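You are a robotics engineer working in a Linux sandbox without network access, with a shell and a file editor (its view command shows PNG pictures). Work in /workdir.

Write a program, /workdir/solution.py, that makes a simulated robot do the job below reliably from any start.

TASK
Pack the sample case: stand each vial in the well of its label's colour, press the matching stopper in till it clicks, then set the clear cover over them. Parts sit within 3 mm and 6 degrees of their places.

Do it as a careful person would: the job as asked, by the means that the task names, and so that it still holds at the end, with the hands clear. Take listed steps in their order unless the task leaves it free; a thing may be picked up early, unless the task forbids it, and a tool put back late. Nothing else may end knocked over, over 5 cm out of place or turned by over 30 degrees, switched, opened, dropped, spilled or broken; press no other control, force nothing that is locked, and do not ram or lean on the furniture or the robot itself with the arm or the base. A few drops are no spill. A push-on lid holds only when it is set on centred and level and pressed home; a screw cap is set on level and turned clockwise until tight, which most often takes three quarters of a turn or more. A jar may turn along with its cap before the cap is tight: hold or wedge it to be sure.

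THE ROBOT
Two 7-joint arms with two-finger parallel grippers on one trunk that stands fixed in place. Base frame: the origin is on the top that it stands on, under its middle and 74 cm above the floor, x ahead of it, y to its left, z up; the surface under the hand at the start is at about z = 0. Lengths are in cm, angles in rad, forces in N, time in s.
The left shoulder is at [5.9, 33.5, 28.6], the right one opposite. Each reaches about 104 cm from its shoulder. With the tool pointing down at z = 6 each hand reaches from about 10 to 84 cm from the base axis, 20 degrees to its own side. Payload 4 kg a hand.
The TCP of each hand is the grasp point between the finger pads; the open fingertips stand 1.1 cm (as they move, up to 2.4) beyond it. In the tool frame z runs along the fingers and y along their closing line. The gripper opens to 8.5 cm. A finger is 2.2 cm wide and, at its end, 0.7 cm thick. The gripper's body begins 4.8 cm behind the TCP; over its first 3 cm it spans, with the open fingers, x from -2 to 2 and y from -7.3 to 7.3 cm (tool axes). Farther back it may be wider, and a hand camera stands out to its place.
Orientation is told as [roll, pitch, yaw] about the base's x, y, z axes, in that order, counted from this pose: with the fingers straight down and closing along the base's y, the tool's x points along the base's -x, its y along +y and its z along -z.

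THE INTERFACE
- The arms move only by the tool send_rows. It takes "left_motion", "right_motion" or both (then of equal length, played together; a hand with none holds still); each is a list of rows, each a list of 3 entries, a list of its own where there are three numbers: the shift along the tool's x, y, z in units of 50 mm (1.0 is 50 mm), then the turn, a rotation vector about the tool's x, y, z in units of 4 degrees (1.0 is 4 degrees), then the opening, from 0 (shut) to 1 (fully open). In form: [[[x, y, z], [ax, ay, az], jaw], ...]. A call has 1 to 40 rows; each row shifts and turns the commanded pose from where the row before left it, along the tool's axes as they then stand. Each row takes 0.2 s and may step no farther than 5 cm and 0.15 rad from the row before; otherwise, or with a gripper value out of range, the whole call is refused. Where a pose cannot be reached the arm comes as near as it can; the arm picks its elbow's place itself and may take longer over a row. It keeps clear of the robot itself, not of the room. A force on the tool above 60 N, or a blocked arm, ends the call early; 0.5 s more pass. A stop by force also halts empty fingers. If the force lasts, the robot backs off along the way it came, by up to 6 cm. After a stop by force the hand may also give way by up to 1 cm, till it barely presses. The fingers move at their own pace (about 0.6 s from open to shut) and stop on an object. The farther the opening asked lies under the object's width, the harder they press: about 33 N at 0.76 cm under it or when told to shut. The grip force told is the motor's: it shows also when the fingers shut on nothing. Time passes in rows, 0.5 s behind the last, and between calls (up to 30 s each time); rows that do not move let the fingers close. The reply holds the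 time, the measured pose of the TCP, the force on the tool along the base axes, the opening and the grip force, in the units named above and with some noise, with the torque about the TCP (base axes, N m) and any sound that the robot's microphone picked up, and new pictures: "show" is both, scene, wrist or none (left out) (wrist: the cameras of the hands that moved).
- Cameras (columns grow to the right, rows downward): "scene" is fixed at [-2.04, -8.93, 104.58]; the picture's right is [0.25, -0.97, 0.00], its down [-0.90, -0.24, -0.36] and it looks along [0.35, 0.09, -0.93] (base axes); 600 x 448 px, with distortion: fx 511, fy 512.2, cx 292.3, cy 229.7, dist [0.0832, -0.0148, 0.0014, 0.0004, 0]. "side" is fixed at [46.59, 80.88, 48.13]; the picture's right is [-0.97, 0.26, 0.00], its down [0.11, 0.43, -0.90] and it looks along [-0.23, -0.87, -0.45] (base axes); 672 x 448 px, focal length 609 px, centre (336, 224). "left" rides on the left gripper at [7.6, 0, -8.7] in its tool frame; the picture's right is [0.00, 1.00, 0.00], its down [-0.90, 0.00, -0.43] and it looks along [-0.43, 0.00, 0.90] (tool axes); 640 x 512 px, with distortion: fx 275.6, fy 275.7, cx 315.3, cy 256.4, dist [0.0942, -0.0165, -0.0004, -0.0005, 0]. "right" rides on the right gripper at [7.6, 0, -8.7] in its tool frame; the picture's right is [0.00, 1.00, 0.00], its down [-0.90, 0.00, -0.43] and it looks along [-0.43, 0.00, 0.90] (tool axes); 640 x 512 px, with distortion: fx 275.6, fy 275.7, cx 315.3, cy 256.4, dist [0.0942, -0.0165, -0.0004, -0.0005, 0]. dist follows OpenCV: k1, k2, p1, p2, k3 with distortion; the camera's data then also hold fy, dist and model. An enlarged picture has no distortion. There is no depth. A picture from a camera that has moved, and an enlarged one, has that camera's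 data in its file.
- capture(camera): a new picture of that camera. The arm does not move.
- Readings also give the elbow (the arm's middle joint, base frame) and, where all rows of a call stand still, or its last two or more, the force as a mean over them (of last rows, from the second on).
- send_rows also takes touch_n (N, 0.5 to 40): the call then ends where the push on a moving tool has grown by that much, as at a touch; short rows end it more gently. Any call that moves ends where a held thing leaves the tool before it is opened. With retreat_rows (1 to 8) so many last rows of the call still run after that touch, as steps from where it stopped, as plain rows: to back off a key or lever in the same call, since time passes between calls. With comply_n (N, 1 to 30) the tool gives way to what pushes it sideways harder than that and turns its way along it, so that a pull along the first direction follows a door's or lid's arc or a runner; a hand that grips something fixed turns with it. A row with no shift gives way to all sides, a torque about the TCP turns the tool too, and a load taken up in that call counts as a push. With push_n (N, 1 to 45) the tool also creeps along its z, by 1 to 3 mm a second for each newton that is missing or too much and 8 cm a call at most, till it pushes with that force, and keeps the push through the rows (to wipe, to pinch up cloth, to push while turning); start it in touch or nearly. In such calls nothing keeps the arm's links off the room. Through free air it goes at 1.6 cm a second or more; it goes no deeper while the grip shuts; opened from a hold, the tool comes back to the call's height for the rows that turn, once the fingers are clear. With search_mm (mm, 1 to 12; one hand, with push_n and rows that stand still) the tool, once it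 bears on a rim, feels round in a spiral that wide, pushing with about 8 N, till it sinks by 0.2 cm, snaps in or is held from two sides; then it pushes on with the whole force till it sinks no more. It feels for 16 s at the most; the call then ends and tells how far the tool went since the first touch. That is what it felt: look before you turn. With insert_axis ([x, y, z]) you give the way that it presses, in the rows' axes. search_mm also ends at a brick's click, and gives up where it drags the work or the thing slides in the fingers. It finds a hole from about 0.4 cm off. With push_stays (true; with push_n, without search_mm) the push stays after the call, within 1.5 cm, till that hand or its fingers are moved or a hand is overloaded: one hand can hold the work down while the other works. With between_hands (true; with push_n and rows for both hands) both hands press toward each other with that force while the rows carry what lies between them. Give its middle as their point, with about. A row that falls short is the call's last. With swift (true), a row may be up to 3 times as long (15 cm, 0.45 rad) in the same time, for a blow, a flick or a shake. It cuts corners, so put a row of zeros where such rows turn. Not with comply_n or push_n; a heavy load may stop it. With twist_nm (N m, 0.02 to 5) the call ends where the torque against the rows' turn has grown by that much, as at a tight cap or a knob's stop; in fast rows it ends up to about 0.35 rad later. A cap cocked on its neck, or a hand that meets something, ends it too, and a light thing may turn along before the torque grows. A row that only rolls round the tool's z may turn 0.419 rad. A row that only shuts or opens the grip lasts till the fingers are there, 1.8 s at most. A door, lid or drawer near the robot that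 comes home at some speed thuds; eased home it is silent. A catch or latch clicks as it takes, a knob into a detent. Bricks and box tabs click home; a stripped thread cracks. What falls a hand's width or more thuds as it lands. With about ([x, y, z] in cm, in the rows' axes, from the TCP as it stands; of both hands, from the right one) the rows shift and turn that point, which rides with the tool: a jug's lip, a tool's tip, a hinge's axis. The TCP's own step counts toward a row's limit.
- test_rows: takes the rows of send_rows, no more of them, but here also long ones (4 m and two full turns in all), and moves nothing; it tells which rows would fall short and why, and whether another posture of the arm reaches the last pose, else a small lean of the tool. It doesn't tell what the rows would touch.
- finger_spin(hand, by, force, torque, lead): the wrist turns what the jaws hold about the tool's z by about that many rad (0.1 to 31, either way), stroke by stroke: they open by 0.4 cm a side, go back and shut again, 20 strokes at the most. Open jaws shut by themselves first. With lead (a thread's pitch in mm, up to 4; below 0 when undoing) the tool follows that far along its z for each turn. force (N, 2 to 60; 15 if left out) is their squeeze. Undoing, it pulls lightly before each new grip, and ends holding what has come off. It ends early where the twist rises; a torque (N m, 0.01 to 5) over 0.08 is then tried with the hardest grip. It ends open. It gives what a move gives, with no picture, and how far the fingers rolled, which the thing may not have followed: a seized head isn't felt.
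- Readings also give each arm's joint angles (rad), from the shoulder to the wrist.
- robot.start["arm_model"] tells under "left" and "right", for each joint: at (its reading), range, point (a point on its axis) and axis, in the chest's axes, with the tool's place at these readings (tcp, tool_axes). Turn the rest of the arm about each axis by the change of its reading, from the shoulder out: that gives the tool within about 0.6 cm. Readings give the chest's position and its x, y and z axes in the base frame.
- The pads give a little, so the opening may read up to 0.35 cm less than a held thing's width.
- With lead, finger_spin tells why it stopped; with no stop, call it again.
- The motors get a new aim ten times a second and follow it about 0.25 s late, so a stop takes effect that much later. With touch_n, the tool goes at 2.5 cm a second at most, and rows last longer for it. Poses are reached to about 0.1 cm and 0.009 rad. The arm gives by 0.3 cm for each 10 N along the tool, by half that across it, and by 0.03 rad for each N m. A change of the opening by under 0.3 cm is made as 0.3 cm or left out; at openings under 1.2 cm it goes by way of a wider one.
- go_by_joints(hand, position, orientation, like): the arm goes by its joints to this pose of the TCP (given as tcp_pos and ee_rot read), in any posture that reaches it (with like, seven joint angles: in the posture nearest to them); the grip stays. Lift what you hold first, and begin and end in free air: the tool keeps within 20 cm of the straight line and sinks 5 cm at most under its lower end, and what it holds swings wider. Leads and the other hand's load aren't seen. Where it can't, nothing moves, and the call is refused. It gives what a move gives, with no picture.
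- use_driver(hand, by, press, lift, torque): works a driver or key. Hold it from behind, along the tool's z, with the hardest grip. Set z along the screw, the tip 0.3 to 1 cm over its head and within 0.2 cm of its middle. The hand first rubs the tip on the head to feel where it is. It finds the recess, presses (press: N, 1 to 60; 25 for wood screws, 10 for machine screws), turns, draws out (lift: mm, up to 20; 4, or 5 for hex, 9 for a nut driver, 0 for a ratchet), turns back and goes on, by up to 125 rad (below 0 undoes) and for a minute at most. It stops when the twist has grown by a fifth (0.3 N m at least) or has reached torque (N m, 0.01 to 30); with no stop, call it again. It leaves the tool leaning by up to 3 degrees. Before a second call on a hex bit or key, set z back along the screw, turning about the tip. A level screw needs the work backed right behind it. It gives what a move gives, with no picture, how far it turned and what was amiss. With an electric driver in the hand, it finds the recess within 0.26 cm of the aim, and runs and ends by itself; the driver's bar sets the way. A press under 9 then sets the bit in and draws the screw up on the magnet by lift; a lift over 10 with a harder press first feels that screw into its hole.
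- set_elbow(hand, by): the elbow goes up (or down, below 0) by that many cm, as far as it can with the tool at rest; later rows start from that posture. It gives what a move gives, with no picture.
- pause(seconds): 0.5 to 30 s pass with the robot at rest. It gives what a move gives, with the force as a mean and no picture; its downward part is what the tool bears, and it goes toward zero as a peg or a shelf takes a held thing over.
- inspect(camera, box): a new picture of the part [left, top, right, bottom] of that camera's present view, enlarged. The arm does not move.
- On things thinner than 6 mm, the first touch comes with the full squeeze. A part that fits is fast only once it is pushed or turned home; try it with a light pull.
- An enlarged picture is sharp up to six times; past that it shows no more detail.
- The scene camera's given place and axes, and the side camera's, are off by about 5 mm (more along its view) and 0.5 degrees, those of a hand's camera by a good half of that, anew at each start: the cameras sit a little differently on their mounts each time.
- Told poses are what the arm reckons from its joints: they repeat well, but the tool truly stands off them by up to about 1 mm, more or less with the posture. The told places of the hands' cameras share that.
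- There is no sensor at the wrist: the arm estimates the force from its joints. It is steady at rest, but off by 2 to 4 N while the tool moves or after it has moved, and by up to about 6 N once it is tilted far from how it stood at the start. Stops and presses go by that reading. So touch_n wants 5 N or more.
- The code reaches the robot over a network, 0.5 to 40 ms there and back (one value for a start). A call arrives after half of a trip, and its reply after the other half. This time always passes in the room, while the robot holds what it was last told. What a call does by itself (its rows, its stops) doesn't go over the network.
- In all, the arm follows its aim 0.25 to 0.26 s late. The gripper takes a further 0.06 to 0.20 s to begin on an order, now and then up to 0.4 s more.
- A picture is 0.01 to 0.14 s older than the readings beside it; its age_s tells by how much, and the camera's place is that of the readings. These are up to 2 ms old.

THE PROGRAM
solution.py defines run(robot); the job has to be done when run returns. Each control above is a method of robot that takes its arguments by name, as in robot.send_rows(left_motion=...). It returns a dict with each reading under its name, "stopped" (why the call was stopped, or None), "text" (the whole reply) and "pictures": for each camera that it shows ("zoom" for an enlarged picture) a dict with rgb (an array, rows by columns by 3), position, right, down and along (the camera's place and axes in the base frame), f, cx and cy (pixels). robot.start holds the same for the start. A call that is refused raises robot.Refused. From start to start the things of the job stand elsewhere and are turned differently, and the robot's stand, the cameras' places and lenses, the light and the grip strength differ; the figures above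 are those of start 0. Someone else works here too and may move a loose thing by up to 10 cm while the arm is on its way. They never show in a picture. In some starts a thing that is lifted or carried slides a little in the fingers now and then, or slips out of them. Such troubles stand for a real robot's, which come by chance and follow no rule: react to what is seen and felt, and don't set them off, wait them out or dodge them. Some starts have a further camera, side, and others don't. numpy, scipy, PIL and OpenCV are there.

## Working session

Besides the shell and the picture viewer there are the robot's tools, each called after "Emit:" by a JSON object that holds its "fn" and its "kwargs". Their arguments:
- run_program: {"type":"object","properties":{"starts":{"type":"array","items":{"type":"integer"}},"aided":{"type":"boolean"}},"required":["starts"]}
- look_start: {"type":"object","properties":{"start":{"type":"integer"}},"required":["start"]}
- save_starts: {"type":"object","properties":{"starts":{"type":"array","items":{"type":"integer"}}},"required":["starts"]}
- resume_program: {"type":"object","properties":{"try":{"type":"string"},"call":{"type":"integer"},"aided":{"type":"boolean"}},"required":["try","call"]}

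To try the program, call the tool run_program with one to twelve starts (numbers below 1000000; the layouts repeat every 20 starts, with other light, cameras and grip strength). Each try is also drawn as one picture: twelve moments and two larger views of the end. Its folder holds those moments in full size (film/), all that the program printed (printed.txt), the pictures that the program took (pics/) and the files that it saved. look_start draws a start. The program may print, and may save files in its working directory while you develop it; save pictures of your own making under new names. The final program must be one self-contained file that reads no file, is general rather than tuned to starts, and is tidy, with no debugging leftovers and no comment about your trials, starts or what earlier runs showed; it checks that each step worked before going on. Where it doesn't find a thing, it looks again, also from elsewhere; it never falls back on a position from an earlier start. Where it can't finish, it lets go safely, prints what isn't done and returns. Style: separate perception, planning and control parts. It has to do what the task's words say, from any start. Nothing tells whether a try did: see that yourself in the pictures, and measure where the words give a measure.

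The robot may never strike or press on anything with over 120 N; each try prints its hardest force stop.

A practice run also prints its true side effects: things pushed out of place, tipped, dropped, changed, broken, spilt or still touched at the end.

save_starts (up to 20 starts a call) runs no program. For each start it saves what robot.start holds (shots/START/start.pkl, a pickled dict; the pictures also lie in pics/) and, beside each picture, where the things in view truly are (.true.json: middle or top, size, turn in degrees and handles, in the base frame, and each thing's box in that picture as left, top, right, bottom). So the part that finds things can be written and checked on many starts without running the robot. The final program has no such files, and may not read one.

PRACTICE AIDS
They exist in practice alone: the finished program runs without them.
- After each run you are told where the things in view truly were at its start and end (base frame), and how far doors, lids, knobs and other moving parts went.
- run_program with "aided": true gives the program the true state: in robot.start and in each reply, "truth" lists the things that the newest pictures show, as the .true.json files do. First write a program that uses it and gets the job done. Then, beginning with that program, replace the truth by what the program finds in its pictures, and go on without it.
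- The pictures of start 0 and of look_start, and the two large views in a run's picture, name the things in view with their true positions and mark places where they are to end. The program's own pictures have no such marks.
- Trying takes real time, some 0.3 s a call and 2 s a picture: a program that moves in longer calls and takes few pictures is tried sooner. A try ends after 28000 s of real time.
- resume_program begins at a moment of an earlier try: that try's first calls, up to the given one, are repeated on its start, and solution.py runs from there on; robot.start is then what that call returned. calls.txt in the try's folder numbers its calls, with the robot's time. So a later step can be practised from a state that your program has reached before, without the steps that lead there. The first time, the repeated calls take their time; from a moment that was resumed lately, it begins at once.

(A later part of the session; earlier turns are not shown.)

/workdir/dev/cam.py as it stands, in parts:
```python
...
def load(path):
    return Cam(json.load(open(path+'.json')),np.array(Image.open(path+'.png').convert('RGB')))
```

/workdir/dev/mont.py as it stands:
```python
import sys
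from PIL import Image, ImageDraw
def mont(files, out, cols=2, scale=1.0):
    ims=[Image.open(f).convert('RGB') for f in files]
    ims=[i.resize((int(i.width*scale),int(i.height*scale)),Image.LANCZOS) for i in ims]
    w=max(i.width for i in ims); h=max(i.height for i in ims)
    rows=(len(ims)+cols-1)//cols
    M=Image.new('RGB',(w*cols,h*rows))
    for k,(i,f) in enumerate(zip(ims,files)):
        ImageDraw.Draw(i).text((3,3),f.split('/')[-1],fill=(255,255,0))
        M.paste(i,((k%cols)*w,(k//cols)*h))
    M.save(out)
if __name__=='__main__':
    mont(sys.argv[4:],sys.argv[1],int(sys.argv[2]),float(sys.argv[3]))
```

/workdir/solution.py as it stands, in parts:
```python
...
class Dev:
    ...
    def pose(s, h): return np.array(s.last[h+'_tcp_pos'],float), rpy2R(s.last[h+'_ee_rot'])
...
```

View /workdir/view/a.png

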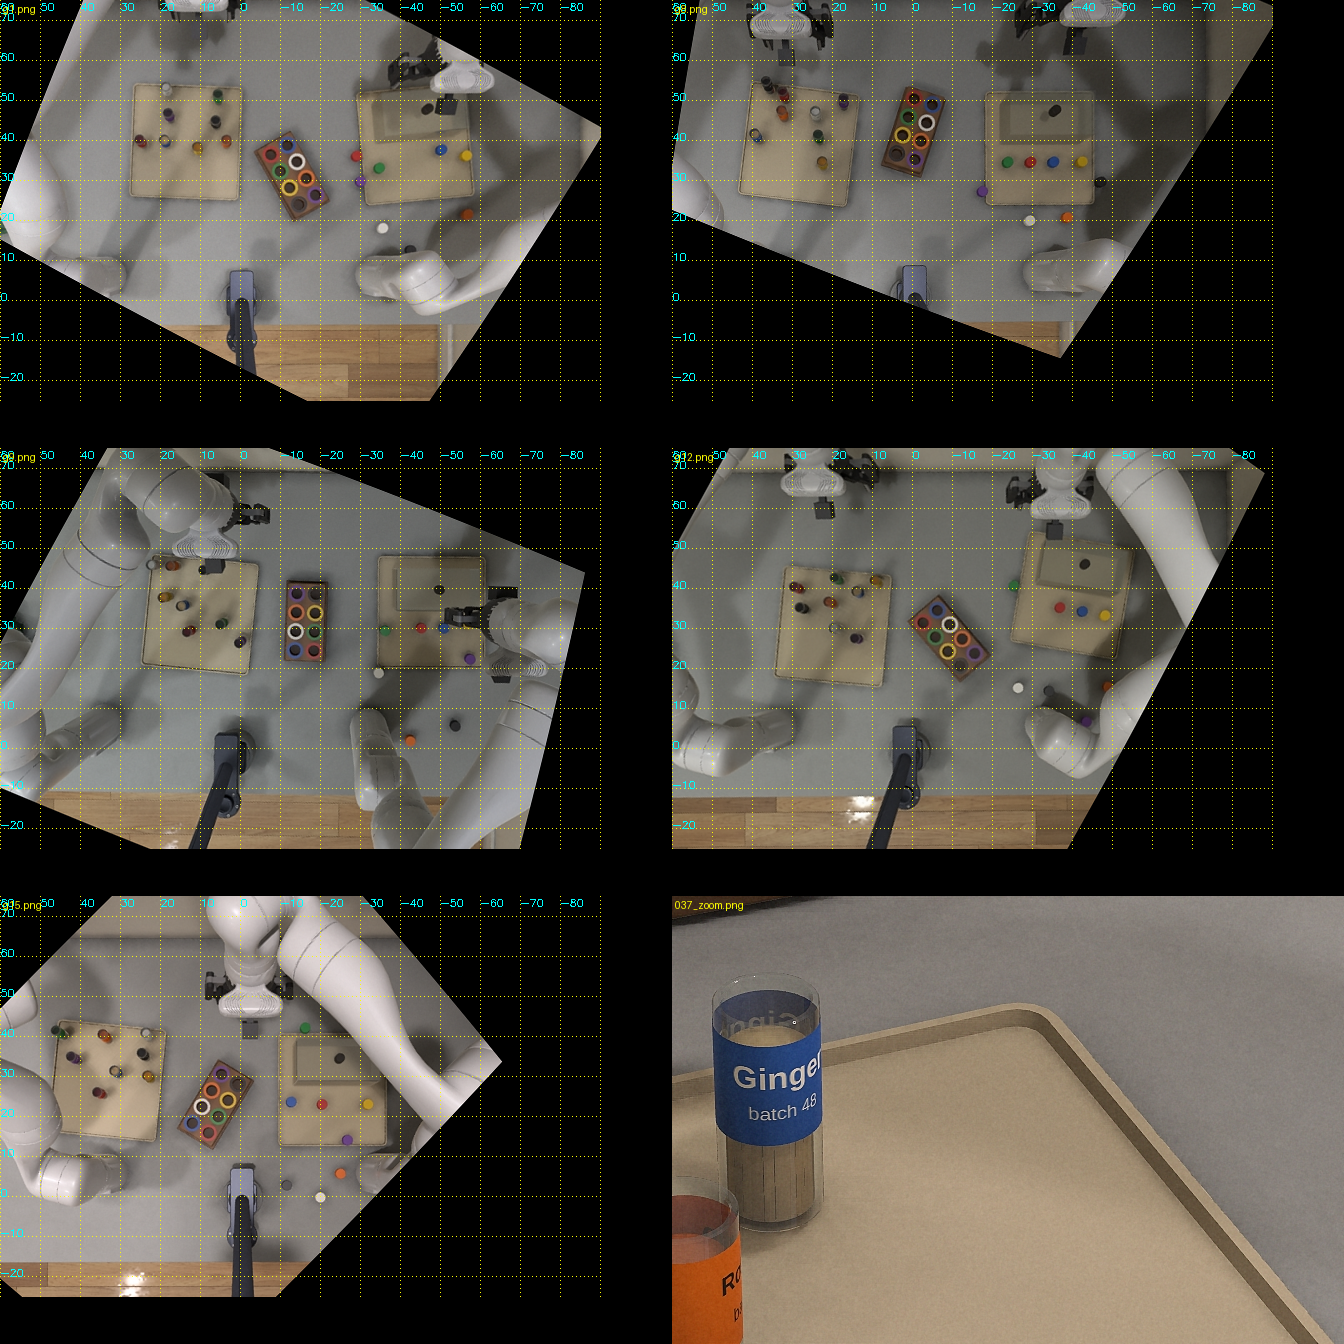

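```bash
cd /workdir
cat > dev/kin.py <<'EOF'
import numpy as np, pickle
from scipy.spatial.transform import Rotation as Rot
def fk(m,q,chest):
    p=np.array(m['tcp'],float); R=np.array(m['tool_axes'],float).T
    pts=[np.array(a,float) for a in m['point']]; ax=[np.array(a,float) for a in m['axis']]
    for i in range(7):
        Q=Rot.from_rotvec(ax[i]/np.linalg.norm(ax[i])*(q[i]-m['at'][i])).as_matrix(); o=pts[i]
        for j in range(i+1,7): pts[j]=o+Q@(pts[j]-o); ax[j]=Q@ax[j]
        p=o+Q@(p-o); R=Q@R
    return p+chest,R,np.array(pts)+chest,np.array(ax)
if __name__=='__main__':
    for s in range(20):
        d=pickle.load(open(f'shots/{s}/start.pkl','rb'))
        print(s,d['left_tcp_pos'],d['left_ee_rot'],d['left_joint angles'],d['right_tcp_pos'],d['right_ee_rot'][2],d['right_joint angles'],d['chest position'])
    for h in('left','right'):
        p,R,pts,ax=fk(d['arm_model'][h],[0,0.5,0,1.8,0,np.pi-2.3,1.571],np.array(d['chest position'])); print(h,p.round(1),R.round(2),pts.round(1))
EOF
python3 dev/kin.py
```

```text
0 [42.69, 17.02, 27.97] [-0.002, 0.0, 0.0] [-0.119, 0.326, -0.707, 1.642, 0.22, 1.253, 2.512] [48.49, -24.68, 30.12] 0.002 [-0.548, 0.606, -1.283, 1.482, 0.583, 1.48, 2.409] [0.0, 0.01, 28.57]
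1 [53.89, 7.11, 30.45] [0.0, -0.003, -0.002] [0.272, 0.621, -0.456, 1.056, 0.26, 1.513, 2.478] [43.11, -33.1, 26.84] 0.0 [-0.935, 0.691, -1.58, 1.745, 0.698, 1.44, 2.388] [-0.02, -0.01, 28.57]
2 [41.82, 19.17, 34.73] [0.0, 0.0, 0.002] [-0.059, 0.211, -0.536, 1.522, 0.108, 1.438, 2.66] [43.19, -15.82, 31.33] 0.0 [-0.091, 0.325, -0.716, 1.534, 0.215, 1.361, 2.499] [-0.02, -0.0, 28.57]
3 [43.74, 14.18, 26.44] [0.0, 0.0, 0.0] [-0.023, 0.391, -0.684, 1.609, 0.258, 1.234, 2.431] [50.7, -19.45, 25.07] 0.002 [-0.234, 0.567, -0.867, 1.482, 0.44, 1.295, 2.468] [0.01, 0.02, 28.57]
4 [41.73, 19.33, 35.0] [0.0, 0.0, 0.0] [-0.058, 0.206, -0.525, 1.518, 0.103, 1.445, 2.669] [44.74, -10.63, 30.0] 0.0 [0.133, 0.403, -0.583, 1.447, 0.222, 1.358, 2.417] [0.01, -0.01, 28.58]
5 [46.25, 28.56, 34.73] [0.0, 0.0, 0.002] [-0.532, 0.342, -0.911, 1.452, 0.269, 1.478, 2.766] [44.61, -11.2, 32.07] 0.002 [0.138, 0.377, -0.553, 1.407, 0.197, 1.414, 2.45] [0.0, 0.01, 28.58]
6 [44.05, 13.12, 32.23] [0.0, 0.0, 0.0] [-0.031, 0.379, -0.749, 1.445, 0.258, 1.417, 2.419] [47.75, -25.95, 33.67] 0.0 [-0.586, 0.543, -1.271, 1.419, 0.513, 1.55, 2.492] [-0.0, -0.02, 28.59]
7 [46.45, 28.24, 27.93] [0.0, 0.0, 0.002] [-0.639, 0.49, -1.141, 1.616, 0.456, 1.332, 2.573] [44.38, -11.86, 31.46] 0.002 [0.091, 0.375, -0.6, 1.44, 0.211, 1.391, 2.445] [0.01, -0.02, 28.57]
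8 [48.56, 24.27, 25.46] [0.0, 0.0, -0.002] [-0.281, 0.436, -0.705, 1.59, 0.297, 1.223, 2.665] [49.59, -22.24, 26.89] 0.003 [-0.419, 0.599, -1.11, 1.504, 0.539, 1.372, 2.417] [0.01, 0.01, 28.57]
9 [54.07, -5.47, 32.25] [0.0, 0.0, 0.0] [0.6, 0.833, -0.269, 0.56, 0.201, 1.765, 2.396] [37.75, -49.99, 31.34] 0.0 [-0.002, 0.138, 0.574, 1.709, -0.079, 1.318, -2.55] [-0.0, -0.01, 28.58]
10 [44.4, 11.99, 26.39] [0.0, 0.0, 0.0] [0.122, 0.4, -0.543, 1.562, 0.215, 1.239, 2.442] [45.92, -29.22, 27.83] -0.002 [-0.742, 0.583, -1.344, 1.637, 0.578, 1.389, 2.464] [0.0, 0.03, 28.59]
11 [45.0, 9.39, 31.8] [0.0, 0.0, 0.0] [0.295, 0.382, -0.374, 1.375, 0.138, 1.41, 2.477] [48.18, -25.28, 27.44] 0.002 [-0.592, 0.672, -1.356, 1.559, 0.661, 1.443, 2.339] [-0.0, 0.0, 28.58]
12 [53.83, 7.69, 31.53] [0.0, -0.002, 0.0] [0.265, 0.609, -0.454, 1.04, 0.257, 1.541, 2.487] [50.96, -28.95, 29.29] -0.002 [-0.565, 0.583, -1.121, 1.442, 0.525, 1.438, 2.583] [0.0, -0.0, 28.58]
13 [40.41, 21.99, 31.21] [-0.002, -0.002, 0.002] [-0.375, 0.216, -0.831, 1.676, 0.164, 1.321, 2.655] [35.93, -11.07, 35.37] 0.004 [0.298, 0.161, -0.398, 1.546, 0.066, 1.445, 2.443] [-0.01, 0.01, 28.58]
14 [43.24, 15.5, 25.72] [0.0, -0.004, 0.0] [-0.051, 0.37, -0.674, 1.66, 0.246, 1.196, 2.461] [48.17, -25.13, 31.8] 0.002 [-0.543, 0.545, -1.213, 1.45, 0.508, 1.492, 2.484] [0.01, -0.0, 28.58]
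15 [52.55, 45.99, 29.07] [0.0, 0.0, 0.0] [0.265, 0.529, 0.909, 1.379, -0.414, 1.431, -2.51] [37.64, -1.15, 32.36] 0.0 [0.794, 0.335, 0.014, 1.395, -0.005, 1.412, 2.36] [-0.01, -0.01, 28.57]
16 [44.62, 31.05, 35.7] [0.0, -0.002, 0.0] [1.004, 0.34, 1.344, 1.531, -0.332, 1.531, -2.803] [45.78, -4.58, 26.19] 0.0 [0.483, 0.475, -0.215, 1.396, 0.101, 1.281, 2.438] [0.0, 0.01, 28.58]
17 [43.07, 16.23, 25.14] [-0.001, -0.002, 0.001] [-0.113, 0.38, -0.74, 1.684, 0.274, 1.182, 2.445] [49.84, -21.7, 28.17] 0.0 [-0.36, 0.552, -1.009, 1.464, 0.468, 1.382, 2.473] [-0.0, 0.01, 28.59]
18 [53.72, 8.47, 31.84] [-0.002, 0.0, 0.002] [0.222, 0.609, -0.517, 1.049, 0.286, 1.548, 2.475] [46.38, -28.37, 27.17] 0.0 [-0.724, 0.703, -1.477, 1.634, 0.705, 1.463, 2.325] [-0.0, -0.0, 28.58]
19 [46.61, 41.94, 27.27] [0.0, 0.002, 0.0] [0.452, 0.377, 0.944, 1.651, -0.316, 1.278, -2.592] [37.57, -1.82, 28.74] 0.002 [0.761, 0.342, -0.023, 1.504, 0.009, 1.293, 2.358] [-0.01, -0.0, 28.58]
left [49.6 32.9 13.6] [[-0. -1.  0.]
 [-1.  0. -0.]
 [ 0. -0. -1.]] [[ 6.  33.  15.7]
 [ 6.  33.5 28.6]
 [16.1 34.2 47. ]
 [26.2 33.5 65.5]
 [41.7 32.9 51.6]
 [49.6 32.9 44.6]
 [49.6 32.9 27.8]]
right [ 49.6 -32.9  13.6] [[-0.  1.  0.]
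 [ 1.  0. -0.]
 [-0.  0. -1.]] [[  6.  -33.   15.7]
 [  6.  -33.5  28.6]
 [ 16.1 -34.2  47. ]
 [ 26.2 -33.5  65.5]
 [ 41.7 -32.9  51.6]
 [ 49.6 -32.9  44.6]
 [ 49.6 -32.9  27.8]]
```

```bash
cd /workdir
cat > dev/mot.py <<'EOF'
import numpy as np, pickle, time
from scipy.spatial.transform import Rotation
DOWN = np.diag([-1.0, 1.0, -1.0])
WRIST=31.0
def wrap(a): return (a+np.pi)%(2*np.pi)-np.pi
class Pose:
    def __init__(s,p,yaw,tilt=0.0):
        s.p=np.array(p,float); s.yaw=yaw; s.tilt=tilt
        s.R=Rotation.from_euler('xyz',[0,tilt,yaw]).as_matrix()@DOWN
    def up(s,dz): return Pose(s.p+[0,0,dz],s.yaw,s.tilt)
class Arm:
    def __init__(s,rig,hand):
        s.rig=rig; s.hand=hand; s.jaw=1.0
        s.base=np.array(rig.last['arm_model'][hand]['point'][0][:2])
        s.sync()
    def read(s,k): return s.rig.last[s.hand+'_'+k]
    def sync(s):
        r=s.read('ee_rot'); s.p=np.array(s.read('tcp_pos'),float); s.R=Rotation.from_euler('xyz',r).as_matrix()@DOWN
        s.pose=Pose(s.p,r[2],r[1])
    def polar(s,pose,near=np.pi):
        w=(pose.p-WRIST*pose.R[:,2])[:2]-s.base; az=np.arctan2(w[1],w[0])
        return np.array([az,np.hypot(*w),pose.p[2],near+wrap(pose.yaw-az-near),pose.tilt])
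    def unpolar(s,q):
        o=Pose([0,0,0],q[0]+q[3],q[4]); xy=s.base+q[1]*np.array([np.cos(q[0]),np.sin(q[0])])+WRIST*o.R[:2,2]
        return Pose([*xy,q[2]],o.yaw,o.tilt)
    def arc(s,a,b,first=True):
        j7=s.read('joint angles')[6]
        qa=s.polar(a,np.pi+(-j7 if s.hand=='left' else j7)); qb=s.polar(b)
        n=1
        while True:
            P=[s.unpolar(qa+(qb-qa)*t) for t in np.linspace(0,1,n+1)]
            if all(np.linalg.norm(u.p-v.p)<4.5 and Rotation.from_matrix(u.R.T@v.R).magnitude()<0.14 for u,v in zip(P,P[1:])): return P[1:]
            n+=1
    def line(s,a,b,step=4.0):
        n=max(1,int(np.ceil(np.linalg.norm(b.p-a.p)/step)))
        return [Pose(a.p+(b.p-a.p)*t,b.yaw,b.tilt) for t in np.linspace(0,1,n+1)[1:]]
    def rows(s,path):
        p,R=s.p,s.R; out=[]
        for q in path:
            out.append([(R.T@(q.p-p)/5).tolist(),(Rotation.from_matrix(R.T@q.R).as_rotvec()/np.radians(4)).tolist(),s.jaw]); p,R=q.p,q.R
        return out
    def follow(s,path,show=None,**kw):
        for i in range(0,len(path),40):
            part=path[i:i+40]; k=dict(kw)
            if show and i+40>=len(path): k['show']=show
            r=s.rig.last=s.rig.robot.send_rows(**{s.hand+'_motion':s.rows(part)},**k)
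            s.pose=part[-1]; s.p,s.R=s.pose.p,s.pose.R
            if r['stopped']: print('STOP',r['stopped']); s.sync(); break
        return r
    def route(s,goal,level):
        a=s.pose.up(max(0,level-s.pose.p[2])); b=goal.up(max(0,level-goal.p[2]))
        return (s.line(s.pose,a) if a.p[2]>s.pose.p[2] else [])+s.arc(a,b)+(s.line(b,goal) if b.p[2]>goal.p[2] else [])
    def test(s,path):
        idx=np.unique(np.linspace(0,len(path)-1,min(40,len(path))).round().astype(int))
        return s.rig.robot.test_rows(**{s.hand+'_motion':s.rows([path[i] for i in idx])})['text']
    def err(s):
        R=Rotation.from_euler('xyz',s.read('ee_rot')).as_matrix()@DOWN
        return (np.array(s.read('tcp_pos'))-s.p).round(2), Rotation.from_matrix(R@s.R.T).as_rotvec().round(3)
class Rig:
    def __init__(s,robot):
        s.robot=robot; s.last=robot.start; s.arm={h:Arm(s,h) for h in('left','right')}; s.log=[]
EOF
cat dev/mot.py > solution.py; cat >> solution.py <<'EOF'
def run(robot):
    g=Rig(robot); L,Rr=g.arm['left'],g.arm['right']
    T={t['name']:np.array(t['centre']) for t in robot.start['truth']}
    t0=time.time()
    def look(a,tag,P,twist,dist,off,tilt=0.0,settle=False):
        """camera sees P at dist, `off` rad from the vertical"""
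        P=np.array(P,float); yaw=np.arctan2(*(P[:2]-a.base)[::-1])+twist
        cam=P+dist*np.array([-np.sin(off)*np.cos(yaw),-np.sin(off)*np.sin(yaw),np.cos(off)])
        o=Pose([0,0,0],yaw,tilt); goal=Pose(cam-o.R@[7.6,0,-8.7],yaw,tilt)
        q=a.polar(goal); q[1]=max(q[1],25); q[3]=np.clip(q[3],0.6,5.7); goal=a.unpolar(q)
        return go(a,tag,goal,settle)
    def go(a,tag,goal,settle=False):
        path=a.route(goal.up(0.3) if settle else goal,14)+([goal] if settle else [])
        r=a.follow(path,show='wrist')
        g.log.append((tag,a.hand,{k:v for k,v in r.items() if k!='text'}))
        print(tag,settle,goal.p.round(1),*a.err(),a.read('joint angles'),a.read('elbow'),r['clock'])
    def park(a):
        sg=1 if a.hand=='left' else -1
        q=a.polar(a.pose); a.follow(a.route(a.unpolar([sg*0.2,32,24,np.clip(q[3] if False else (1.6 if sg>0 else 4.7),0.6,5.7),0]),20))
    C=T['sample case']+[0,0,1.6]
    V=np.mean([v for n,v in T.items() if 'vial' in n],0)
    park(Rr)
    look(L,'survey',[38,22,3],1.0,30,0.5); look(L,'survey',[38,22,3],2.6,30,0.5)
    for n,tw in (('white vial',2.6),('black vial',1.6)):
        L.jaw=0.45; look(L,'hover '+n,T[n]+[0,0,0.8],tw,18,0.45,settle=True)
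    L.jaw=1.0
    for tw,di in ((1.0,21),(2.5,27),(4.0,21)): look(L,'calib',C,tw,di,0.2,settle=True)
    park(L)
    for tw,di in ((5.3,21),(3.8,27),(2.3,21)): look(Rr,'calib',C,tw,di,0.2,settle=True)
    look(Rr,'survey',[17,-17,1],3.5,32,0.45)
    look(Rr,'survey',[35,-35,1],3.5,32,0.3)
    look(Rr,'survey',[14,-48,1],2.8,32,0.45)
    for tw in (3.1,4.6): look(Rr,'cover',T['case cover']+[0,0,3],tw,20,0.3,settle=True)
    Rr.jaw=0.45
    for n in ('black stopper','orange stopper','purple stopper'):
        P=T[n]; r=np.linalg.norm(P[:2]-Rr.base); az=np.arctan2(*(P[:2]-Rr.base)[::-1])
        tau=np.arcsin(max(0,25.5-r)/33)
        for tw,tilt in ((np.pi,-tau),(-0.45,tau*1.15),(0.45,tau*1.15)):
            o=Pose([0,0,0],az+tw,tilt); G=Pose(P+[0,0,0.4]-1.8*o.R[:,2],o.yaw,tilt); H=Pose(G.p-8*o.R[:,2],o.yaw,tilt)
            print('  test',n,round(r,1),round(tw,2),round(tilt,2),Rr.polar(G).round(2),Rr.test(Rr.route(H,14)+Rr.line(H,G))[:200])
            if tw==np.pi: H0=H
        if n!='purple stopper': go(Rr,'hover '+n,H0,True)
    print('real',time.time()-t0)
    pickle.dump(g.log,open('log.pkl','wb'))
EOF
```

```text
(no output)
```

Emit:
{"fn": "run_program", "kwargs": {"starts": [15,12,2], "aided": true}}

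```text
start 15: the program crashed; ended at 49 s after 17 calls; force stops 1, the hardest at 68 N; side effects: none; picture: runs/005_start15/film.png
truly, at the start (base frame, cm): sample case middle [22.8, 6.5, 1.6], turned 149.0 degrees; black vial middle [34.5, 23.7, 3.2], turned 100.0 degrees; yellow vial middle [29.2, 22.5, 3.2], turned 51.0 degrees; green vial middle [39.9, 44.1, 3.2], turned 164.0 degrees; red vial middle [25.2, 34.3, 3.2], turned -32.0 degrees; purple vial middle [33.7, 40.5, 3.2], turned 105.0 degrees; orange vial middle [39.0, 33.0, 3.2], turned 54.0 degrees; white vial middle [39.3, 22.8, 3.2], turned 129.0 degrees; blue vial middle [30.3, 30.3, 3.2], turned 78.0 degrees; case cover middle [32.5, -22.5, 5.0], turned -90.0 degrees; black stopper middle [2.8, -11.0, 1.0], turned -49.0 degrees; yellow stopper middle [22.7, -30.9, 1.4], turned -90.0 degrees; green stopper middle [41.6, -15.6, 1.0], turned -10.0 degrees; red stopper middle [22.7, -19.7, 1.4], turned -90.0 degrees; purple stopper middle [13.9, -25.9, 1.4], turned 155.0 degrees; orange stopper middle [5.7, -24.3, 1.0], turned -36.0 degrees
truly, at the end (base frame, cm): sample case middle [22.8, 6.5, 1.6], turned 149.0 degrees; black vial middle [34.5, 23.7, 3.2], turned 100.0 degrees; yellow vial middle [29.2, 22.5, 3.2], turned 51.0 degrees; green vial middle [39.9, 44.1, 3.2], turned 164.0 degrees; red vial middle [25.2, 34.3, 3.2], turned -32.0 degrees; purple vial middle [33.7, 40.5, 3.2], turned 105.0 degrees; orange vial middle [39.0, 33.0, 3.2], turned 54.0 degrees; white vial middle [39.3, 22.8, 3.2], turned 129.0 degrees; blue vial middle [30.3, 30.3, 3.2], turned 78.0 degrees; case cover middle [32.5, -22.5, 5.0], turned -90.0 degrees; black stopper middle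 [2.8, -11.0, 1.0], turned -49.0 degrees; yellow stopper middle [22.7, -30.9, 1.4], turned -90.0 degrees; green stopper middle [41.6, -15.6, 1.0], turned -10.0 degrees; red stopper middle [22.7, -19.7, 1.4], turned -90.0 degrees; purple stopper middle [13.9, -25.9, 1.4], turned 155.0 degrees; orange stopper middle [5.7, -24.3, 1.0], turned -36.0 degrees
2  0.001 -0.006] [0.442, 0.353, -0.6, 2.091, 0.279, 0.775, 1.939] [19.11, 27.51, 68.21] 22.6
calib True [23.   8.7 21. ] [-0.04  0.02 -0.18] [-0.002 -0.003 -0.   ] [0.611, 0.119, -0.384, 2.098, 0.058, 0.932, 0.623] [10.22, 30.79, 70.4] 25.5
calib True [19.4  7.  15.1] [-0.06  0.09 -0.3 ] [ 0.002  0.002 -0.001] [0.911, 0.222, -0.209, 2.22, 0.07, 0.709, -1.021] [12.0, 26.1, 69.72] 28.5
calib True [26.2  7.1 15.1] [-0.03  0.03  0.12] [-0.003  0.004  0.002] [1.016, 0.508, -0.126, 1.728, 0.077, 0.915, 2.155] [17.21, -15.9, 65.42] 35.5
calib True [23.4  4.3 21. ] [-0.04 -0.04  0.06] [ 0.003 -0.001  0.001] [1.318, 0.342, 0.248, 1.778, -0.098, 1.028, 0.792] [10.09, -19.29, 68.19] 38.5
calib True [19.6  5.4 15.1] [ 0.01 -0.06  0.04] [ 0.001  0.003 -0.   ] [1.62, 0.452, 0.546, 1.894, -0.304, 0.878, -0.597] [5.69, -14.3, 66.31] 41.4
survey False [ 18.5 -10.9  21.1] [ 0.07 -0.03  0.04] [-0.    -0.002  0.004] [1.461, -0.01, 0.412, 2.211, 0.007, 0.941, 0.278] [6.61, -33.29, 70.71] 43.6
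survey False [ 36.8 -34.5  22.9] [ 0.1  -0.08  0.08] [-0.002  0.001 -0.001] [0.841, 0.129, 1.002, 2.047, -0.124, 1.028, 0.511] [10.61, -29.07, 70.19] 46.0
STOP stopped in row 13 (right hand): the force on the tool passed its limit at 68 N (the readings are from after the stop); the commanded pose is now the measured one
survey False [ 15.7 -56.   21.1] [0. 0. 0.] [0. 0. 0.] [0.171, -0.162, 1.007, 2.342, 0.421, 0.841, -0.733] [-0.0, -34.9, 70.19] 49.3
Traceback (most recent call last):
  File "solution.py", line 94, in run
    for tw in (3.1,4.6): look(Rr,'cover',T['case cover']+[0,0,3],tw,20,0.3,settle=True)
                         ~~~~^^^^^^^^^^^^^^^^^^^^^^^^^^^^^^^^^^^^^^^^^^^^^^^^^^^^^^^^^^
  File "solution.py", line 72, in look
    return go(a,tag,goal,settle)
  File "solution.py", line 75, in go
    r=a.follow(path,show='wrist')
  File "solution.py", line 46, in follow
    r=s.rig.last=s.rig.robot.send_rows(**{s.hand+'_motion':s.rows(part)},**k)
                 ~~~~~~~~~~~~~~~~~~~~~^^^^^^^^^^^^^^^^^^^^^^^^^^^^^^^^^^^^^^^
Refused: row 1 steps farther than a row can; nothing moved

start 12: the program ran to its end; ended at 55 s after 28 calls; force stops 0; side effects: none; picture: runs/005_start12/film.png
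truly, at the start (base frame, cm): sample case middle [27.7, -9.8, 1.6], turned 40.0 degrees; black vial middle [35.0, 25.4, 3.2], turned -62.0 degrees; yellow vial middle [41.4, 7.6, 3.2], turned -90.0 degrees; green vial middle [42.0, 17.1, 3.2], turned -92.0 degrees; red vial middle [39.9, 26.7, 3.2], turned 27.0 degrees; purple vial middle [27.6, 12.4, 3.2], turned 140.0 degrees; orange vial middle [36.3, 18.6, 3.2], turned -165.0 degrees; white vial middle [30.1, 17.4, 3.2], turned -1.0 degrees; blue vial middle [38.8, 12.0, 3.2], turned 175.0 degrees; case cover middle [44.2, -41.5, 5.0], turned -100.0 degrees; black stopper middle [14.5, -34.3, 1.0], turned -112.0 degrees; yellow stopper middle [33.1, -48.0, 1.4], turned -100.0 degrees; green stopper middle [40.5, -25.8, 1.0], turned 125.0 degrees; red stopper middle [35.1, -37.0, 1.4], turned -100.0 degrees; purple stopper middle [7.0, -43.4, 1.0], turned 60.0 degrees; orange stopper middle [15.4, -48.8, 1.0], turned 133.0 degrees
truly, at the end (base frame, cm): sample case middle [27.7, -9.8, 1.6], turned 40.0 degrees; black vial middle [35.0, 25.4, 3.2], turned -62.0 degrees; yellow vial middle [41.4, 7.6, 3.2], turned -90.0 degrees; green vial middle [42.0, 17.1, 3.2], turned -92.0 degrees; red vial middle [39.9, 26.7, 3.2], turned 27.0 degrees; purple vial middle [27.6, 12.4, 3.2], turned 140.0 degrees; orange vial middle [36.3, 18.6, 3.2], turned -165.0 degrees; white vial middle [30.1, 17.4, 3.2], turned -1.0 degrees; blue vial middle [38.8, 12.0, 3.2], turned 175.0 degrees; case cover middle [44.2, -41.5, 5.0], turned -100.0 degrees; black stopper middle [14.5, -34.3, 1.0], turned -112.0 degrees; yellow stopper middle [33.1, -48.0, 1.4], turned -100.0 degrees; green stopper middle [40.5, -25.8, 1.0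], turned 125.0 degrees; red stopper middle [35.1, -37.0, 1.4], turned -100.0 degrees; purple stopper middle [7.0, -43.4, 1.0], turned 60.0 degrees; orange stopper middle [15.4, -48.8, 1.0], turned 133.0 degrees
0.05 -0.06] [0.002 0.001 0.003] [1.232, 0.517, 0.11, 1.71, -0.068, 0.92, -0.853] [13.5, 13.51, 65.11] 20.8
calib True [ 31.1 -10.4  15.1] [-0.05  0.03 -0.13] [0.    0.002 0.003] [-0.038, 0.522, -1.063, 2.066, 0.59, 0.895, 1.623] [26.48, -34.61, 65.31] 28.0
calib True [ 27.5 -12.   21. ] [ 0.04  0.01 -0.1 ] [ 0.002 -0.002  0.004] [0.063, 0.18, -0.803, 2.073, 0.161, 0.946, 0.529] [13.11, -33.31, 70.12] 31.0
calib True [24.3 -9.7 15.1] [-0.01 -0.01 -0.14] [-0.002  0.004  0.004] [0.501, 0.255, -0.475, 2.197, 0.173, 0.726, -1.112] [15.29, -28.6, 69.41] 33.9
survey False [ 18.5 -10.9  21.1] [-0.02 -0.05 -0.15] [ 0.005 -0.001  0.007] [0.305, 0.026, -0.747, 2.192, 0.021, 0.927, 0.269] [6.8, -33.49, 70.71] 36.5
survey False [ 36.8 -34.5  22.9] [ 0.04  0.04 -0.11] [-0.001  0.002  0.002] [-0.236, 0.11, -0.204, 2.025, 0.028, 1.011, 0.309] [10.21, -34.59, 70.4] 39.3
survey False [ 15.7 -56.   21.1] [ 0.07 -0.06 -0.22] [-0.004 -0.003  0.004] [-0.791, -0.017, 0.382, 2.229, 0.007, 0.925, -0.25] [5.29, -33.1, 70.71] 43.2
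cover True [ 42.6 -41.1  18.4] [ 0.11 -0.01 -0.26] [-0.002 -0.001  0.001] [-0.325, 0.318, -0.134, 1.927, 0.054, 0.899, -0.098] [18.21, -37.7, 68.58] 45.9
cover True [ 43.7 -43.1  18.4] [ 0.07 -0.11 -0.22] [-0.002  0.001  0.005] [-0.63, 0.389, -0.487, 1.868, 0.225, 0.937, 1.285] [18.3, -42.7, 67.6] 48.8
  test black stopper 8.6 3.14 -0.54 [-0.15 25.4   2.95  3.14 -0.54] every row is in reach
  test black stopper 8.6 -0.45 0.62 [-0.46 27.02  2.87  6.14  0.62] every row is in reach
  test black stopper 8.6 0.45 0.62 [ 0.16 27.02  2.87  0.14  0.62] every row is in reach
hover black stopper True [ 19.5 -35.1   9.8] [ 0.08 -0.03 -0.21] [-0.001  0.002 -0.001] [-0.274, 0.489, -0.154, 2.328, 0.072, 0.871, -0.096] [24.8, -38.81, 65.78] 52.0
  test orange stopper 18.4 3.14 -0.22 [-1.03 25.46  3.16  3.14 -0.22] every row is in reach
  test orange stopper 18.4 -0.45 0.25 [-1.17 25.93  3.14  5.97  0.25] every row is in reach
  test orange stopper 18.4 0.45 0.25 [-0.9  25.93  3.14  0.31  0.25] every row is in reach
hover orange stopper True [ 16.5 -50.6  11. ] [ 0.05 -0.11 -0.2 ] [-0.001  0.004  0.   ] [-0.86, 0.302, 0.216, 2.356, -0.08, 0.71, 0.106] [13.78, -43.01, 68.69] 54.8
  test purple stopper 10.4 3.14 -0.47 [-1.47 25.41  3.    3.14 -0.47] every row is in reach
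  test purple stopper 10.4 -0.45 0.54 [-1.75 26.79  2.94  6.11  0.54] every row is in reach
  test purple stopper 10.4 0.45 0.54 [-1.2  26.79  2.94  0.17  0.54] every row is in reach
real 82.84111666679382

start 2: the program ran to its end; ended at 55 s after 28 calls; force stops 0; side effects: none; picture: runs/005_start2/film.png
truly, at the start (base frame, cm): sample case middle [31.2, -4.1, 1.6], turned -61.0 degrees; black vial middle [45.0, 25.7, 3.2], turned -126.0 degrees; yellow vial middle [39.0, 25.2, 3.2], turned -27.0 degrees; green vial middle [37.2, 13.6, 3.2], turned -68.0 degrees; red vial middle [33.7, 32.1, 3.2], turned -100.0 degrees; purple vial middle [37.8, 18.8, 3.2], turned -41.0 degrees; orange vial middle [48.6, 21.2, 3.2], turned 102.0 degrees; white vial middle [47.7, 31.0, 3.2], turned 39.0 degrees; blue vial middle [32.8, 14.9, 3.2], turned -96.0 degrees; case cover middle [42.5, -32.5, 5.0], turned -90.0 degrees; black stopper middle [28.7, -37.2, 1.4], turned 77.0 degrees; yellow stopper middle [34.9, -43.8, 1.4], turned 178.0 degrees; green stopper middle [33.5, -21.0, 1.4], turned 11.0 degrees; red stopper middle [32.7, -29.7, 1.4], turned -90.0 degrees; purple stopper middle [17.3, -23.5, 1.0], turned 26.0 degrees; orange stopper middle [9.2, -40.7, 1.0], turned -111.0 degrees
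truly, at the end (base frame, cm): sample case middle [31.2, -4.1, 1.6], turned -61.0 degrees; black vial middle [45.0, 25.7, 3.2], turned -126.0 degrees; yellow vial middle [39.0, 25.2, 3.2], turned -27.0 degrees; green vial middle [37.2, 13.6, 3.2], turned -68.0 degrees; red vial middle [33.7, 32.1, 3.2], turned -100.0 degrees; purple vial middle [37.8, 18.8, 3.2], turned -41.0 degrees; orange vial middle [48.6, 21.2, 3.2], turned 102.0 degrees; white vial middle [47.7, 31.0, 3.2], turned 39.0 degrees; blue vial middle [32.8, 14.9, 3.2], turned -96.0 degrees; case cover middle [42.5, -32.5, 5.0], turned -90.0 degrees; black stopper middle [28.7, -37.2, 1.4], turned 77.0 degrees; yellow stopper middle [34.9, -43.8, 1.4], turned 178.0 degrees; green stopper middle [33.5, -21.0, 1.4], turned 11.0 degrees; red stopper middle [32.7, -29.7, 1.4], turned -90.0 degrees; purple stopper middle [17.3, -23.5, 1.0], turned 26.0 degrees; orange stopper middle [9.2, -40.7, 1.0], turned -111.0 degrees
7 15.1] [-0.06 -0.01 -0.05] [ 0.001  0.002 -0.002] [1.014, 0.463, -0.024, 1.81, 0.014, 0.873, -0.929] [16.39, 17.4, 66.18] 21.2
calib True [34.6 -4.5 15.1] [-0.09  0.01 -0.  ] [ 0.002 -0.002 -0.001] [0.288, 0.518, -0.7, 1.873, 0.421, 0.901, 1.82] [25.8, -27.8, 65.31] 27.8
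calib True [31.1 -6.3 21. ] [-0.06  0.01  0.04] [ 0.     0.004 -0.   ] [0.487, 0.281, -0.407, 1.895, 0.127, 0.993, 0.564] [16.39, -28.2, 69.1] 30.7
calib True [27.8 -4.1 15.1] [-0.05 -0.07 -0.02] [0.003 0.    0.006] [0.841, 0.339, -0.099, 2.021, 0.044, 0.78, -0.949] [15.71, -23.0, 68.3] 33.7
survey False [ 18.5 -10.9  21.1] [ 0.02 -0.04 -0.07] [ 0.001 -0.002 -0.   ] [0.693, 0.012, -0.36, 2.196, 0.007, 0.934, 0.272] [6.6, -33.3, 70.71] 36.2
survey False [ 36.8 -34.5  22.9] [ 0.05  0.07 -0.07] [ 0.001 -0.002  0.002] [0.106, 0.096, 0.171, 2.035, -0.021, 1.011, 0.367] [10.21, -33.09, 70.5] 39.1
survey False [ 15.7 -56.   21.1] [ 0.    0.07 -0.08] [ 0.002 -0.003 -0.003] [-0.459, -0.035, 0.712, 2.234, 0.024, 0.934, -0.269] [4.8, -33.21, 70.61] 42.2
cover True [ 40.8 -32.5  18.4] [-0.05 -0.08 -0.1 ] [-0.    -0.004  0.001] [0.164, 0.25, 0.188, 2.018, -0.061, 0.878, 0.03] [16.52, -31.81, 69.29] 45.7
cover True [ 42.3 -34.2  18.4] [-0.03 -0.08 -0.07] [-0.002 -0.002 -0.001] [-0.115, 0.288, -0.099, 1.962, 0.038, 0.892, 1.468] [17.69, -34.9, 68.99] 48.6
  test black stopper 23.1 3.14 -0.07 [-0.18 25.49  3.6   3.14 -0.07] every row is in reach
  test black stopper 23.1 -0.45 0.08 [-0.23 25.6   3.59  5.88  0.08] every row is in reach
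  test black stopper 23.1 0.45 0.08 [-0.14 25.6   3.59  0.4   0.08] every row is in reach
hover black stopper True [ 29.4 -37.3  11.6] [-0.04 -0.11 -0.06] [-0.001  0.004 -0.   ] [-0.009, 0.241, 0.215, 2.37, -0.08, 0.613, 0.105] [16.2, -33.6, 69.39] 52.0
  test orange stopper 8.3 3.14 -0.55 [-1.18 25.4   2.94  3.14 -0.55] every row is in reach
  test orange stopper 8.3 -0.45 0.63 [-1.49 27.05  2.86  6.15  0.63] every row is in reach
  test orange stopper 8.3 0.45 0.63 [-0.86 27.05  2.86  0.13  0.63] every row is in reach
hover orange stopper True [ 11.2 -45.4   9.8] [-0.01 -0.13 -0.05] [0.001 0.005 0.001] [-0.719, 0.536, 0.616, 2.346, -0.258, 0.92, 0.391] [22.0, -47.79, 64.59] 54.9
  test purple stopper 14.8 3.14 -0.33 [ 0.7  25.43  3.1   3.14 -0.33] every row is in reach
  test purple stopper 14.8 -0.45 0.38 [ 0.5  26.29  3.07  6.04  0.38] every row is in reach
  test purple stopper 14.8 0.45 0.38 [ 0.9  26.29  3.07  0.25  0.38] every row is in reach
real 81.22399854660034
```

```bash
cd /workdir; ls runs; for d in runs/*start15 runs/*start12; do cut -c1-250 $d/printed.txt; done
```

```text
002_start0
003_start0
004_start0
005_start12
005_start15
005_start2
survey False [32.7 17.8 20.6] [-0.02 -0.02 -0.14] [ 0.003 -0.    -0.007] [0.227, 0.148, -0.326, 2.073, 0.061, 0.93, 1.894] [12.01, 32.2, 70.18] 12.4
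survey False [42.4 16.8 20.6] [-0.01 -0.06 -0.18] [ 0.001  0.003 -0.003] [0.424, 0.326, 0.01, 1.817, -0.005, 1.002, 0.464] [18.5, 27.88, 68.41] 15.4
hover white vial True [39.5 22.6 11.5] [-0.02  0.03 -0.19] [-0.003  0.003 -0.001] [0.312, 0.394, 0.024, 2.103, -0.021, 0.644, 0.567] [21.6, 28.5, 67.39] 16.9
hover black vial True [34.4 23.5 11.5] [-0.03  0.03 -0.2 ] [-0.003  0.001 -0.002] [0.133, 0.325, -0.225, 2.25, 0.124, 0.579, 1.408] [19.19, 31.81, 68.5] 19.6
calib True [26.2  6.5 15.1] [-0.07 -0.   -0.15] [-0.002  0.001 -0.006] [0.442, 0.353, -0.6, 2.091, 0.279, 0.775, 1.939] [19.11, 27.51, 68.21] 22.6
calib True [23.   8.7 21. ] [-0.04  0.02 -0.18] [-0.002 -0.003 -0.   ] [0.611, 0.119, -0.384, 2.098, 0.058, 0.932, 0.623] [10.22, 30.79, 70.4] 25.5
calib True [19.4  7.  15.1] [-0.06  0.09 -0.3 ] [ 0.002  0.002 -0.001] [0.911, 0.222, -0.209, 2.22, 0.07, 0.709, -1.021] [12.0, 26.1, 69.72] 28.5
calib True [26.2  7.1 15.1] [-0.03  0.03  0.12] [-0.003  0.004  0.002] [1.016, 0.508, -0.126, 1.728, 0.077, 0.915, 2.155] [17.21, -15.9, 65.42] 35.5
calib True [23.4  4.3 21. ] [-0.04 -0.04  0.06] [ 0.003 -0.001  0.001] [1.318, 0.342, 0.248, 1.778, -0.098, 1.028, 0.792] [10.09, -19.29, 68.19] 38.5
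calib True [19.6  5.4 15.1] [ 0.01 -0.06  0.04] [ 0.001  0.003 -0.   ] [1.62, 0.452, 0.546, 1.894, -0.304, 0.878, -0.597] [5.69, -14.3, 66.31] 41.4
survey False [ 18.5 -10.9  21.1] [ 0.07 -0.03  0.04] [-0.    -0.002  0.004] [1.461, -0.01, 0.412, 2.211, 0.007, 0.941, 0.278] [6.61, -33.29, 70.71] 43.6
survey False [ 36.8 -34.5  22.9] [ 0.1  -0.08  0.08] [-0.002  0.001 -0.001] [0.841, 0.129, 1.002, 2.047, -0.124, 1.028, 0.511] [10.61, -29.07, 70.19] 46.0
STOP stopped in row 13 (right hand): the force on the tool passed its limit at 68 N (the readings are from after the stop); the commanded pose is now the measured one
survey False [ 15.7 -56.   21.1] [0. 0. 0.] [0. 0. 0.] [0.171, -0.162, 1.007, 2.342, 0.421, 0.841, -0.733] [-0.0, -34.9, 70.19] 49.3
Traceback (most recent call last):
  File "solution.py", line 94, in run
    for tw in (3.1,4.6): look(Rr,'cover',T['case cover']+[0,0,3],tw,20,0.3,settle=True)
                         ~~~~^^^^^^^^^^^^^^^^^^^^^^^^^^^^^^^^^^^^^^^^^^^^^^^^^^^^^^^^^^
  File "solution.py", line 72, in look
    return go(a,tag,goal,settle)
  File "solution.py", line 75, in go
    r=a.follow(path,show='wrist')
  File "solution.py", line 46, in follow
    r=s.rig.last=s.rig.robot.send_rows(**{s.hand+'_motion':s.rows(part)},**k)
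                 ~~~~~~~~~~~~~~~~~~~~~^^^^^^^^^^^^^^^^^^^^^^^^^^^^^^^^^^^^^^^
Refused: row 1 steps farther than a row can; nothing moved
survey False [32.7 17.8 20.6] [-0.07  0.05  0.02] [ 0.001 -0.002  0.001] [0.162, 0.148, -0.398, 2.07, 0.075, 0.934, 1.871] [12.01, 32.61, 70.19] 5.0
survey False [42.4 16.8 20.6] [-0.06  0.05 -0.02] [ 0.     0.003 -0.002] [0.344, 0.326, -0.094, 1.815, 0.035, 1.005, 0.424] [18.78, 28.99, 68.5] 8.0
hover white vial True [30.2 17.2 11.5] [-0.06 -0.02  0.  ] [0.002 0.001 0.004] [0.431, 0.297, -0.176, 2.279, 0.096, 0.574, 0.433] [17.3, 28.39, 68.81] 9.7
hover black vial True [34.9 25.2 11.5] [-0.03  0.   -0.03] [-0.002  0.002  0.004] [0.07, 0.321, -0.232, 2.246, 0.126, 0.586, 1.4] [19.1, 32.6, 68.6] 11.8
calib True [ 31.1 -10.1  15.1] [-0.06  0.01 -0.01] [ 0.005  0.003 -0.003] [0.686, 0.686, -0.599, 1.536, 0.421, 1.058, 1.857] [26.81, 16.78, 61.41] 15.0
calib True [28.1 -7.6 21. ] [-0.05 -0.    0.03] [-0.004 -0.001 -0.004] [0.885, 0.466, -0.272, 1.599, 0.136, 1.091, 0.553] [18.3, 18.8, 66.2] 17.9
calib True [24.4 -9.  15.1] [-0.1   0.05 -0.06] [0.002 0.001 0.003] [1.232, 0.517, 0.11, 1.71, -0.068, 0.92, -0.853] [13.5, 13.51, 65.11] 20.8
calib True [ 31.1 -10.4  15.1] [-0.05  0.03 -0.13] [0.    0.002 0.003] [-0.038, 0.522, -1.063, 2.066, 0.59, 0.895, 1.623] [26.48, -34.61, 65.31] 28.0
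calib True [ 27.5 -12.   21. ] [ 0.04  0.01 -0.1 ] [ 0.002 -0.002  0.004] [0.063, 0.18, -0.803, 2.073, 0.161, 0.946, 0.529] [13.11, -33.31, 70.12] 31.0
calib True [24.3 -9.7 15.1] [-0.01 -0.01 -0.14] [-0.002  0.004  0.004] [0.501, 0.255, -0.475, 2.197, 0.173, 0.726, -1.112] [15.29, -28.6, 69.41] 33.9
survey False [ 18.5 -10.9  21.1] [-0.02 -0.05 -0.15] [ 0.005 -0.001  0.007] [0.305, 0.026, -0.747, 2.192, 0.021, 0.927, 0.269] [6.8, -33.49, 70.71] 36.5
survey False [ 36.8 -34.5  22.9] [ 0.04  0.04 -0.11] [-0.001  0.002  0.002] [-0.236, 0.11, -0.204, 2.025, 0.028, 1.011, 0.309] [10.21, -34.59, 70.4] 39.3
survey False [ 15.7 -56.   21.1] [ 0.07 -0.06 -0.22] [-0.004 -0.003  0.004] [-0.791, -0.017, 0.382, 2.229, 0.007, 0.925, -0.25] [5.29, -33.1, 70.71] 43.2
cover True [ 42.6 -41.1  18.4] [ 0.11 -0.01 -0.26] [-0.002 -0.001  0.001] [-0.325, 0.318, -0.134, 1.927, 0.054, 0.899, -0.098] [18.21, -37.7, 68.58] 45.9
cover True [ 43.7 -43.1  18.4] [ 0.07 -0.11 -0.22] [-0.002  0.001  0.005] [-0.63, 0.389, -0.487, 1.868, 0.225, 0.937, 1.285] [18.3, -42.7, 67.6] 48.8
  test black stopper 8.6 3.14 -0.54 [-0.15 25.4   2.95  3.14 -0.54] every row is in reach
  test black stopper 8.6 -0.45 0.62 [-0.46 27.02  2.87  6.14  0.62] every row is in reach
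  test black stopper 8.6 0.45 0.62 [ 0.16 27.02  2.87  0.14  0.62] every row is in reach
hover black stopper True [ 19.5 -35.1   9.8] [ 0.08 -0.03 -0.21] [-0.001  0.002 -0.001] [-0.274, 0.489, -0.154, 2.328, 0.072, 0.871, -0.096] [24.8, -38.81, 65.78] 52.0
  test orange stopper 18.4 3.14 -0.22 [-1.03 25.46  3.16  3.14 -0.22] every row is in reach
  test orange stopper 18.4 -0.45 0.25 [-1.17 25.93  3.14  5.97  0.25] every row is in reach
  test orange stopper 18.4 0.45 0.25 [-0.9  25.93  3.14  0.31  0.25] every row is in reach
hover orange stopper True [ 16.5 -50.6  11. ] [ 0.05 -0.11 -0.2 ] [-0.001  0.004  0.   ] [-0.86, 0.302, 0.216, 2.356, -0.08, 0.71, 0.106] [13.78, -43.01, 68.69] 54.8
  test purple stopper 10.4 3.14 -0.47 [-1.47 25.41  3.    3.14 -0.47] every row is in reach
  test purple stopper 10.4 -0.45 0.54 [-1.75 26.79  2.94  6.11  0.54] every row is in reach
  test purple stopper 10.4 0.45 0.54 [-1.2  26.79  2.94  0.17  0.54] every row is in reach
real 82.84111666679382
```

```bash
cd /workdir; P=runs/005_start15/pics; ls $P | grep png | tr '\n' ' '; Q=runs/005_start12/pics;  ls $Q | grep png | tr '\n' ' '; python3 dev/mont.py view/a.png 3 0.7 $(ls $P/*right.png | tail -1) $(ls $P/*right.png | tail -3|head -1) $(ls $Q/*left.png | sed -n '2p;4p;6p') $(ls $Q/*right.png | sed -n '6p;7p;8p;10p')
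```

```text
000_left.png 000_right.png 000_scene.png 000_side.png 004_left.png 005_left.png 006_left.png 008_left.png 009_left.png 011_left.png 012_left.png 015_right.png 017_right.png 018_right.png 020_right.png 021_right.png 022_right.png 000_left.png 000_right.png 000_scene.png 000_side.png 002_left.png 004_left.png 005_left.png 006_left.png 008_left.png 009_left.png 011_left.png 014_right.png 015_right.png 017_right.png 018_right.png 020_right.png 021_right.png 023_right.png 024_right.png 029_right.png 033_right.png 
```

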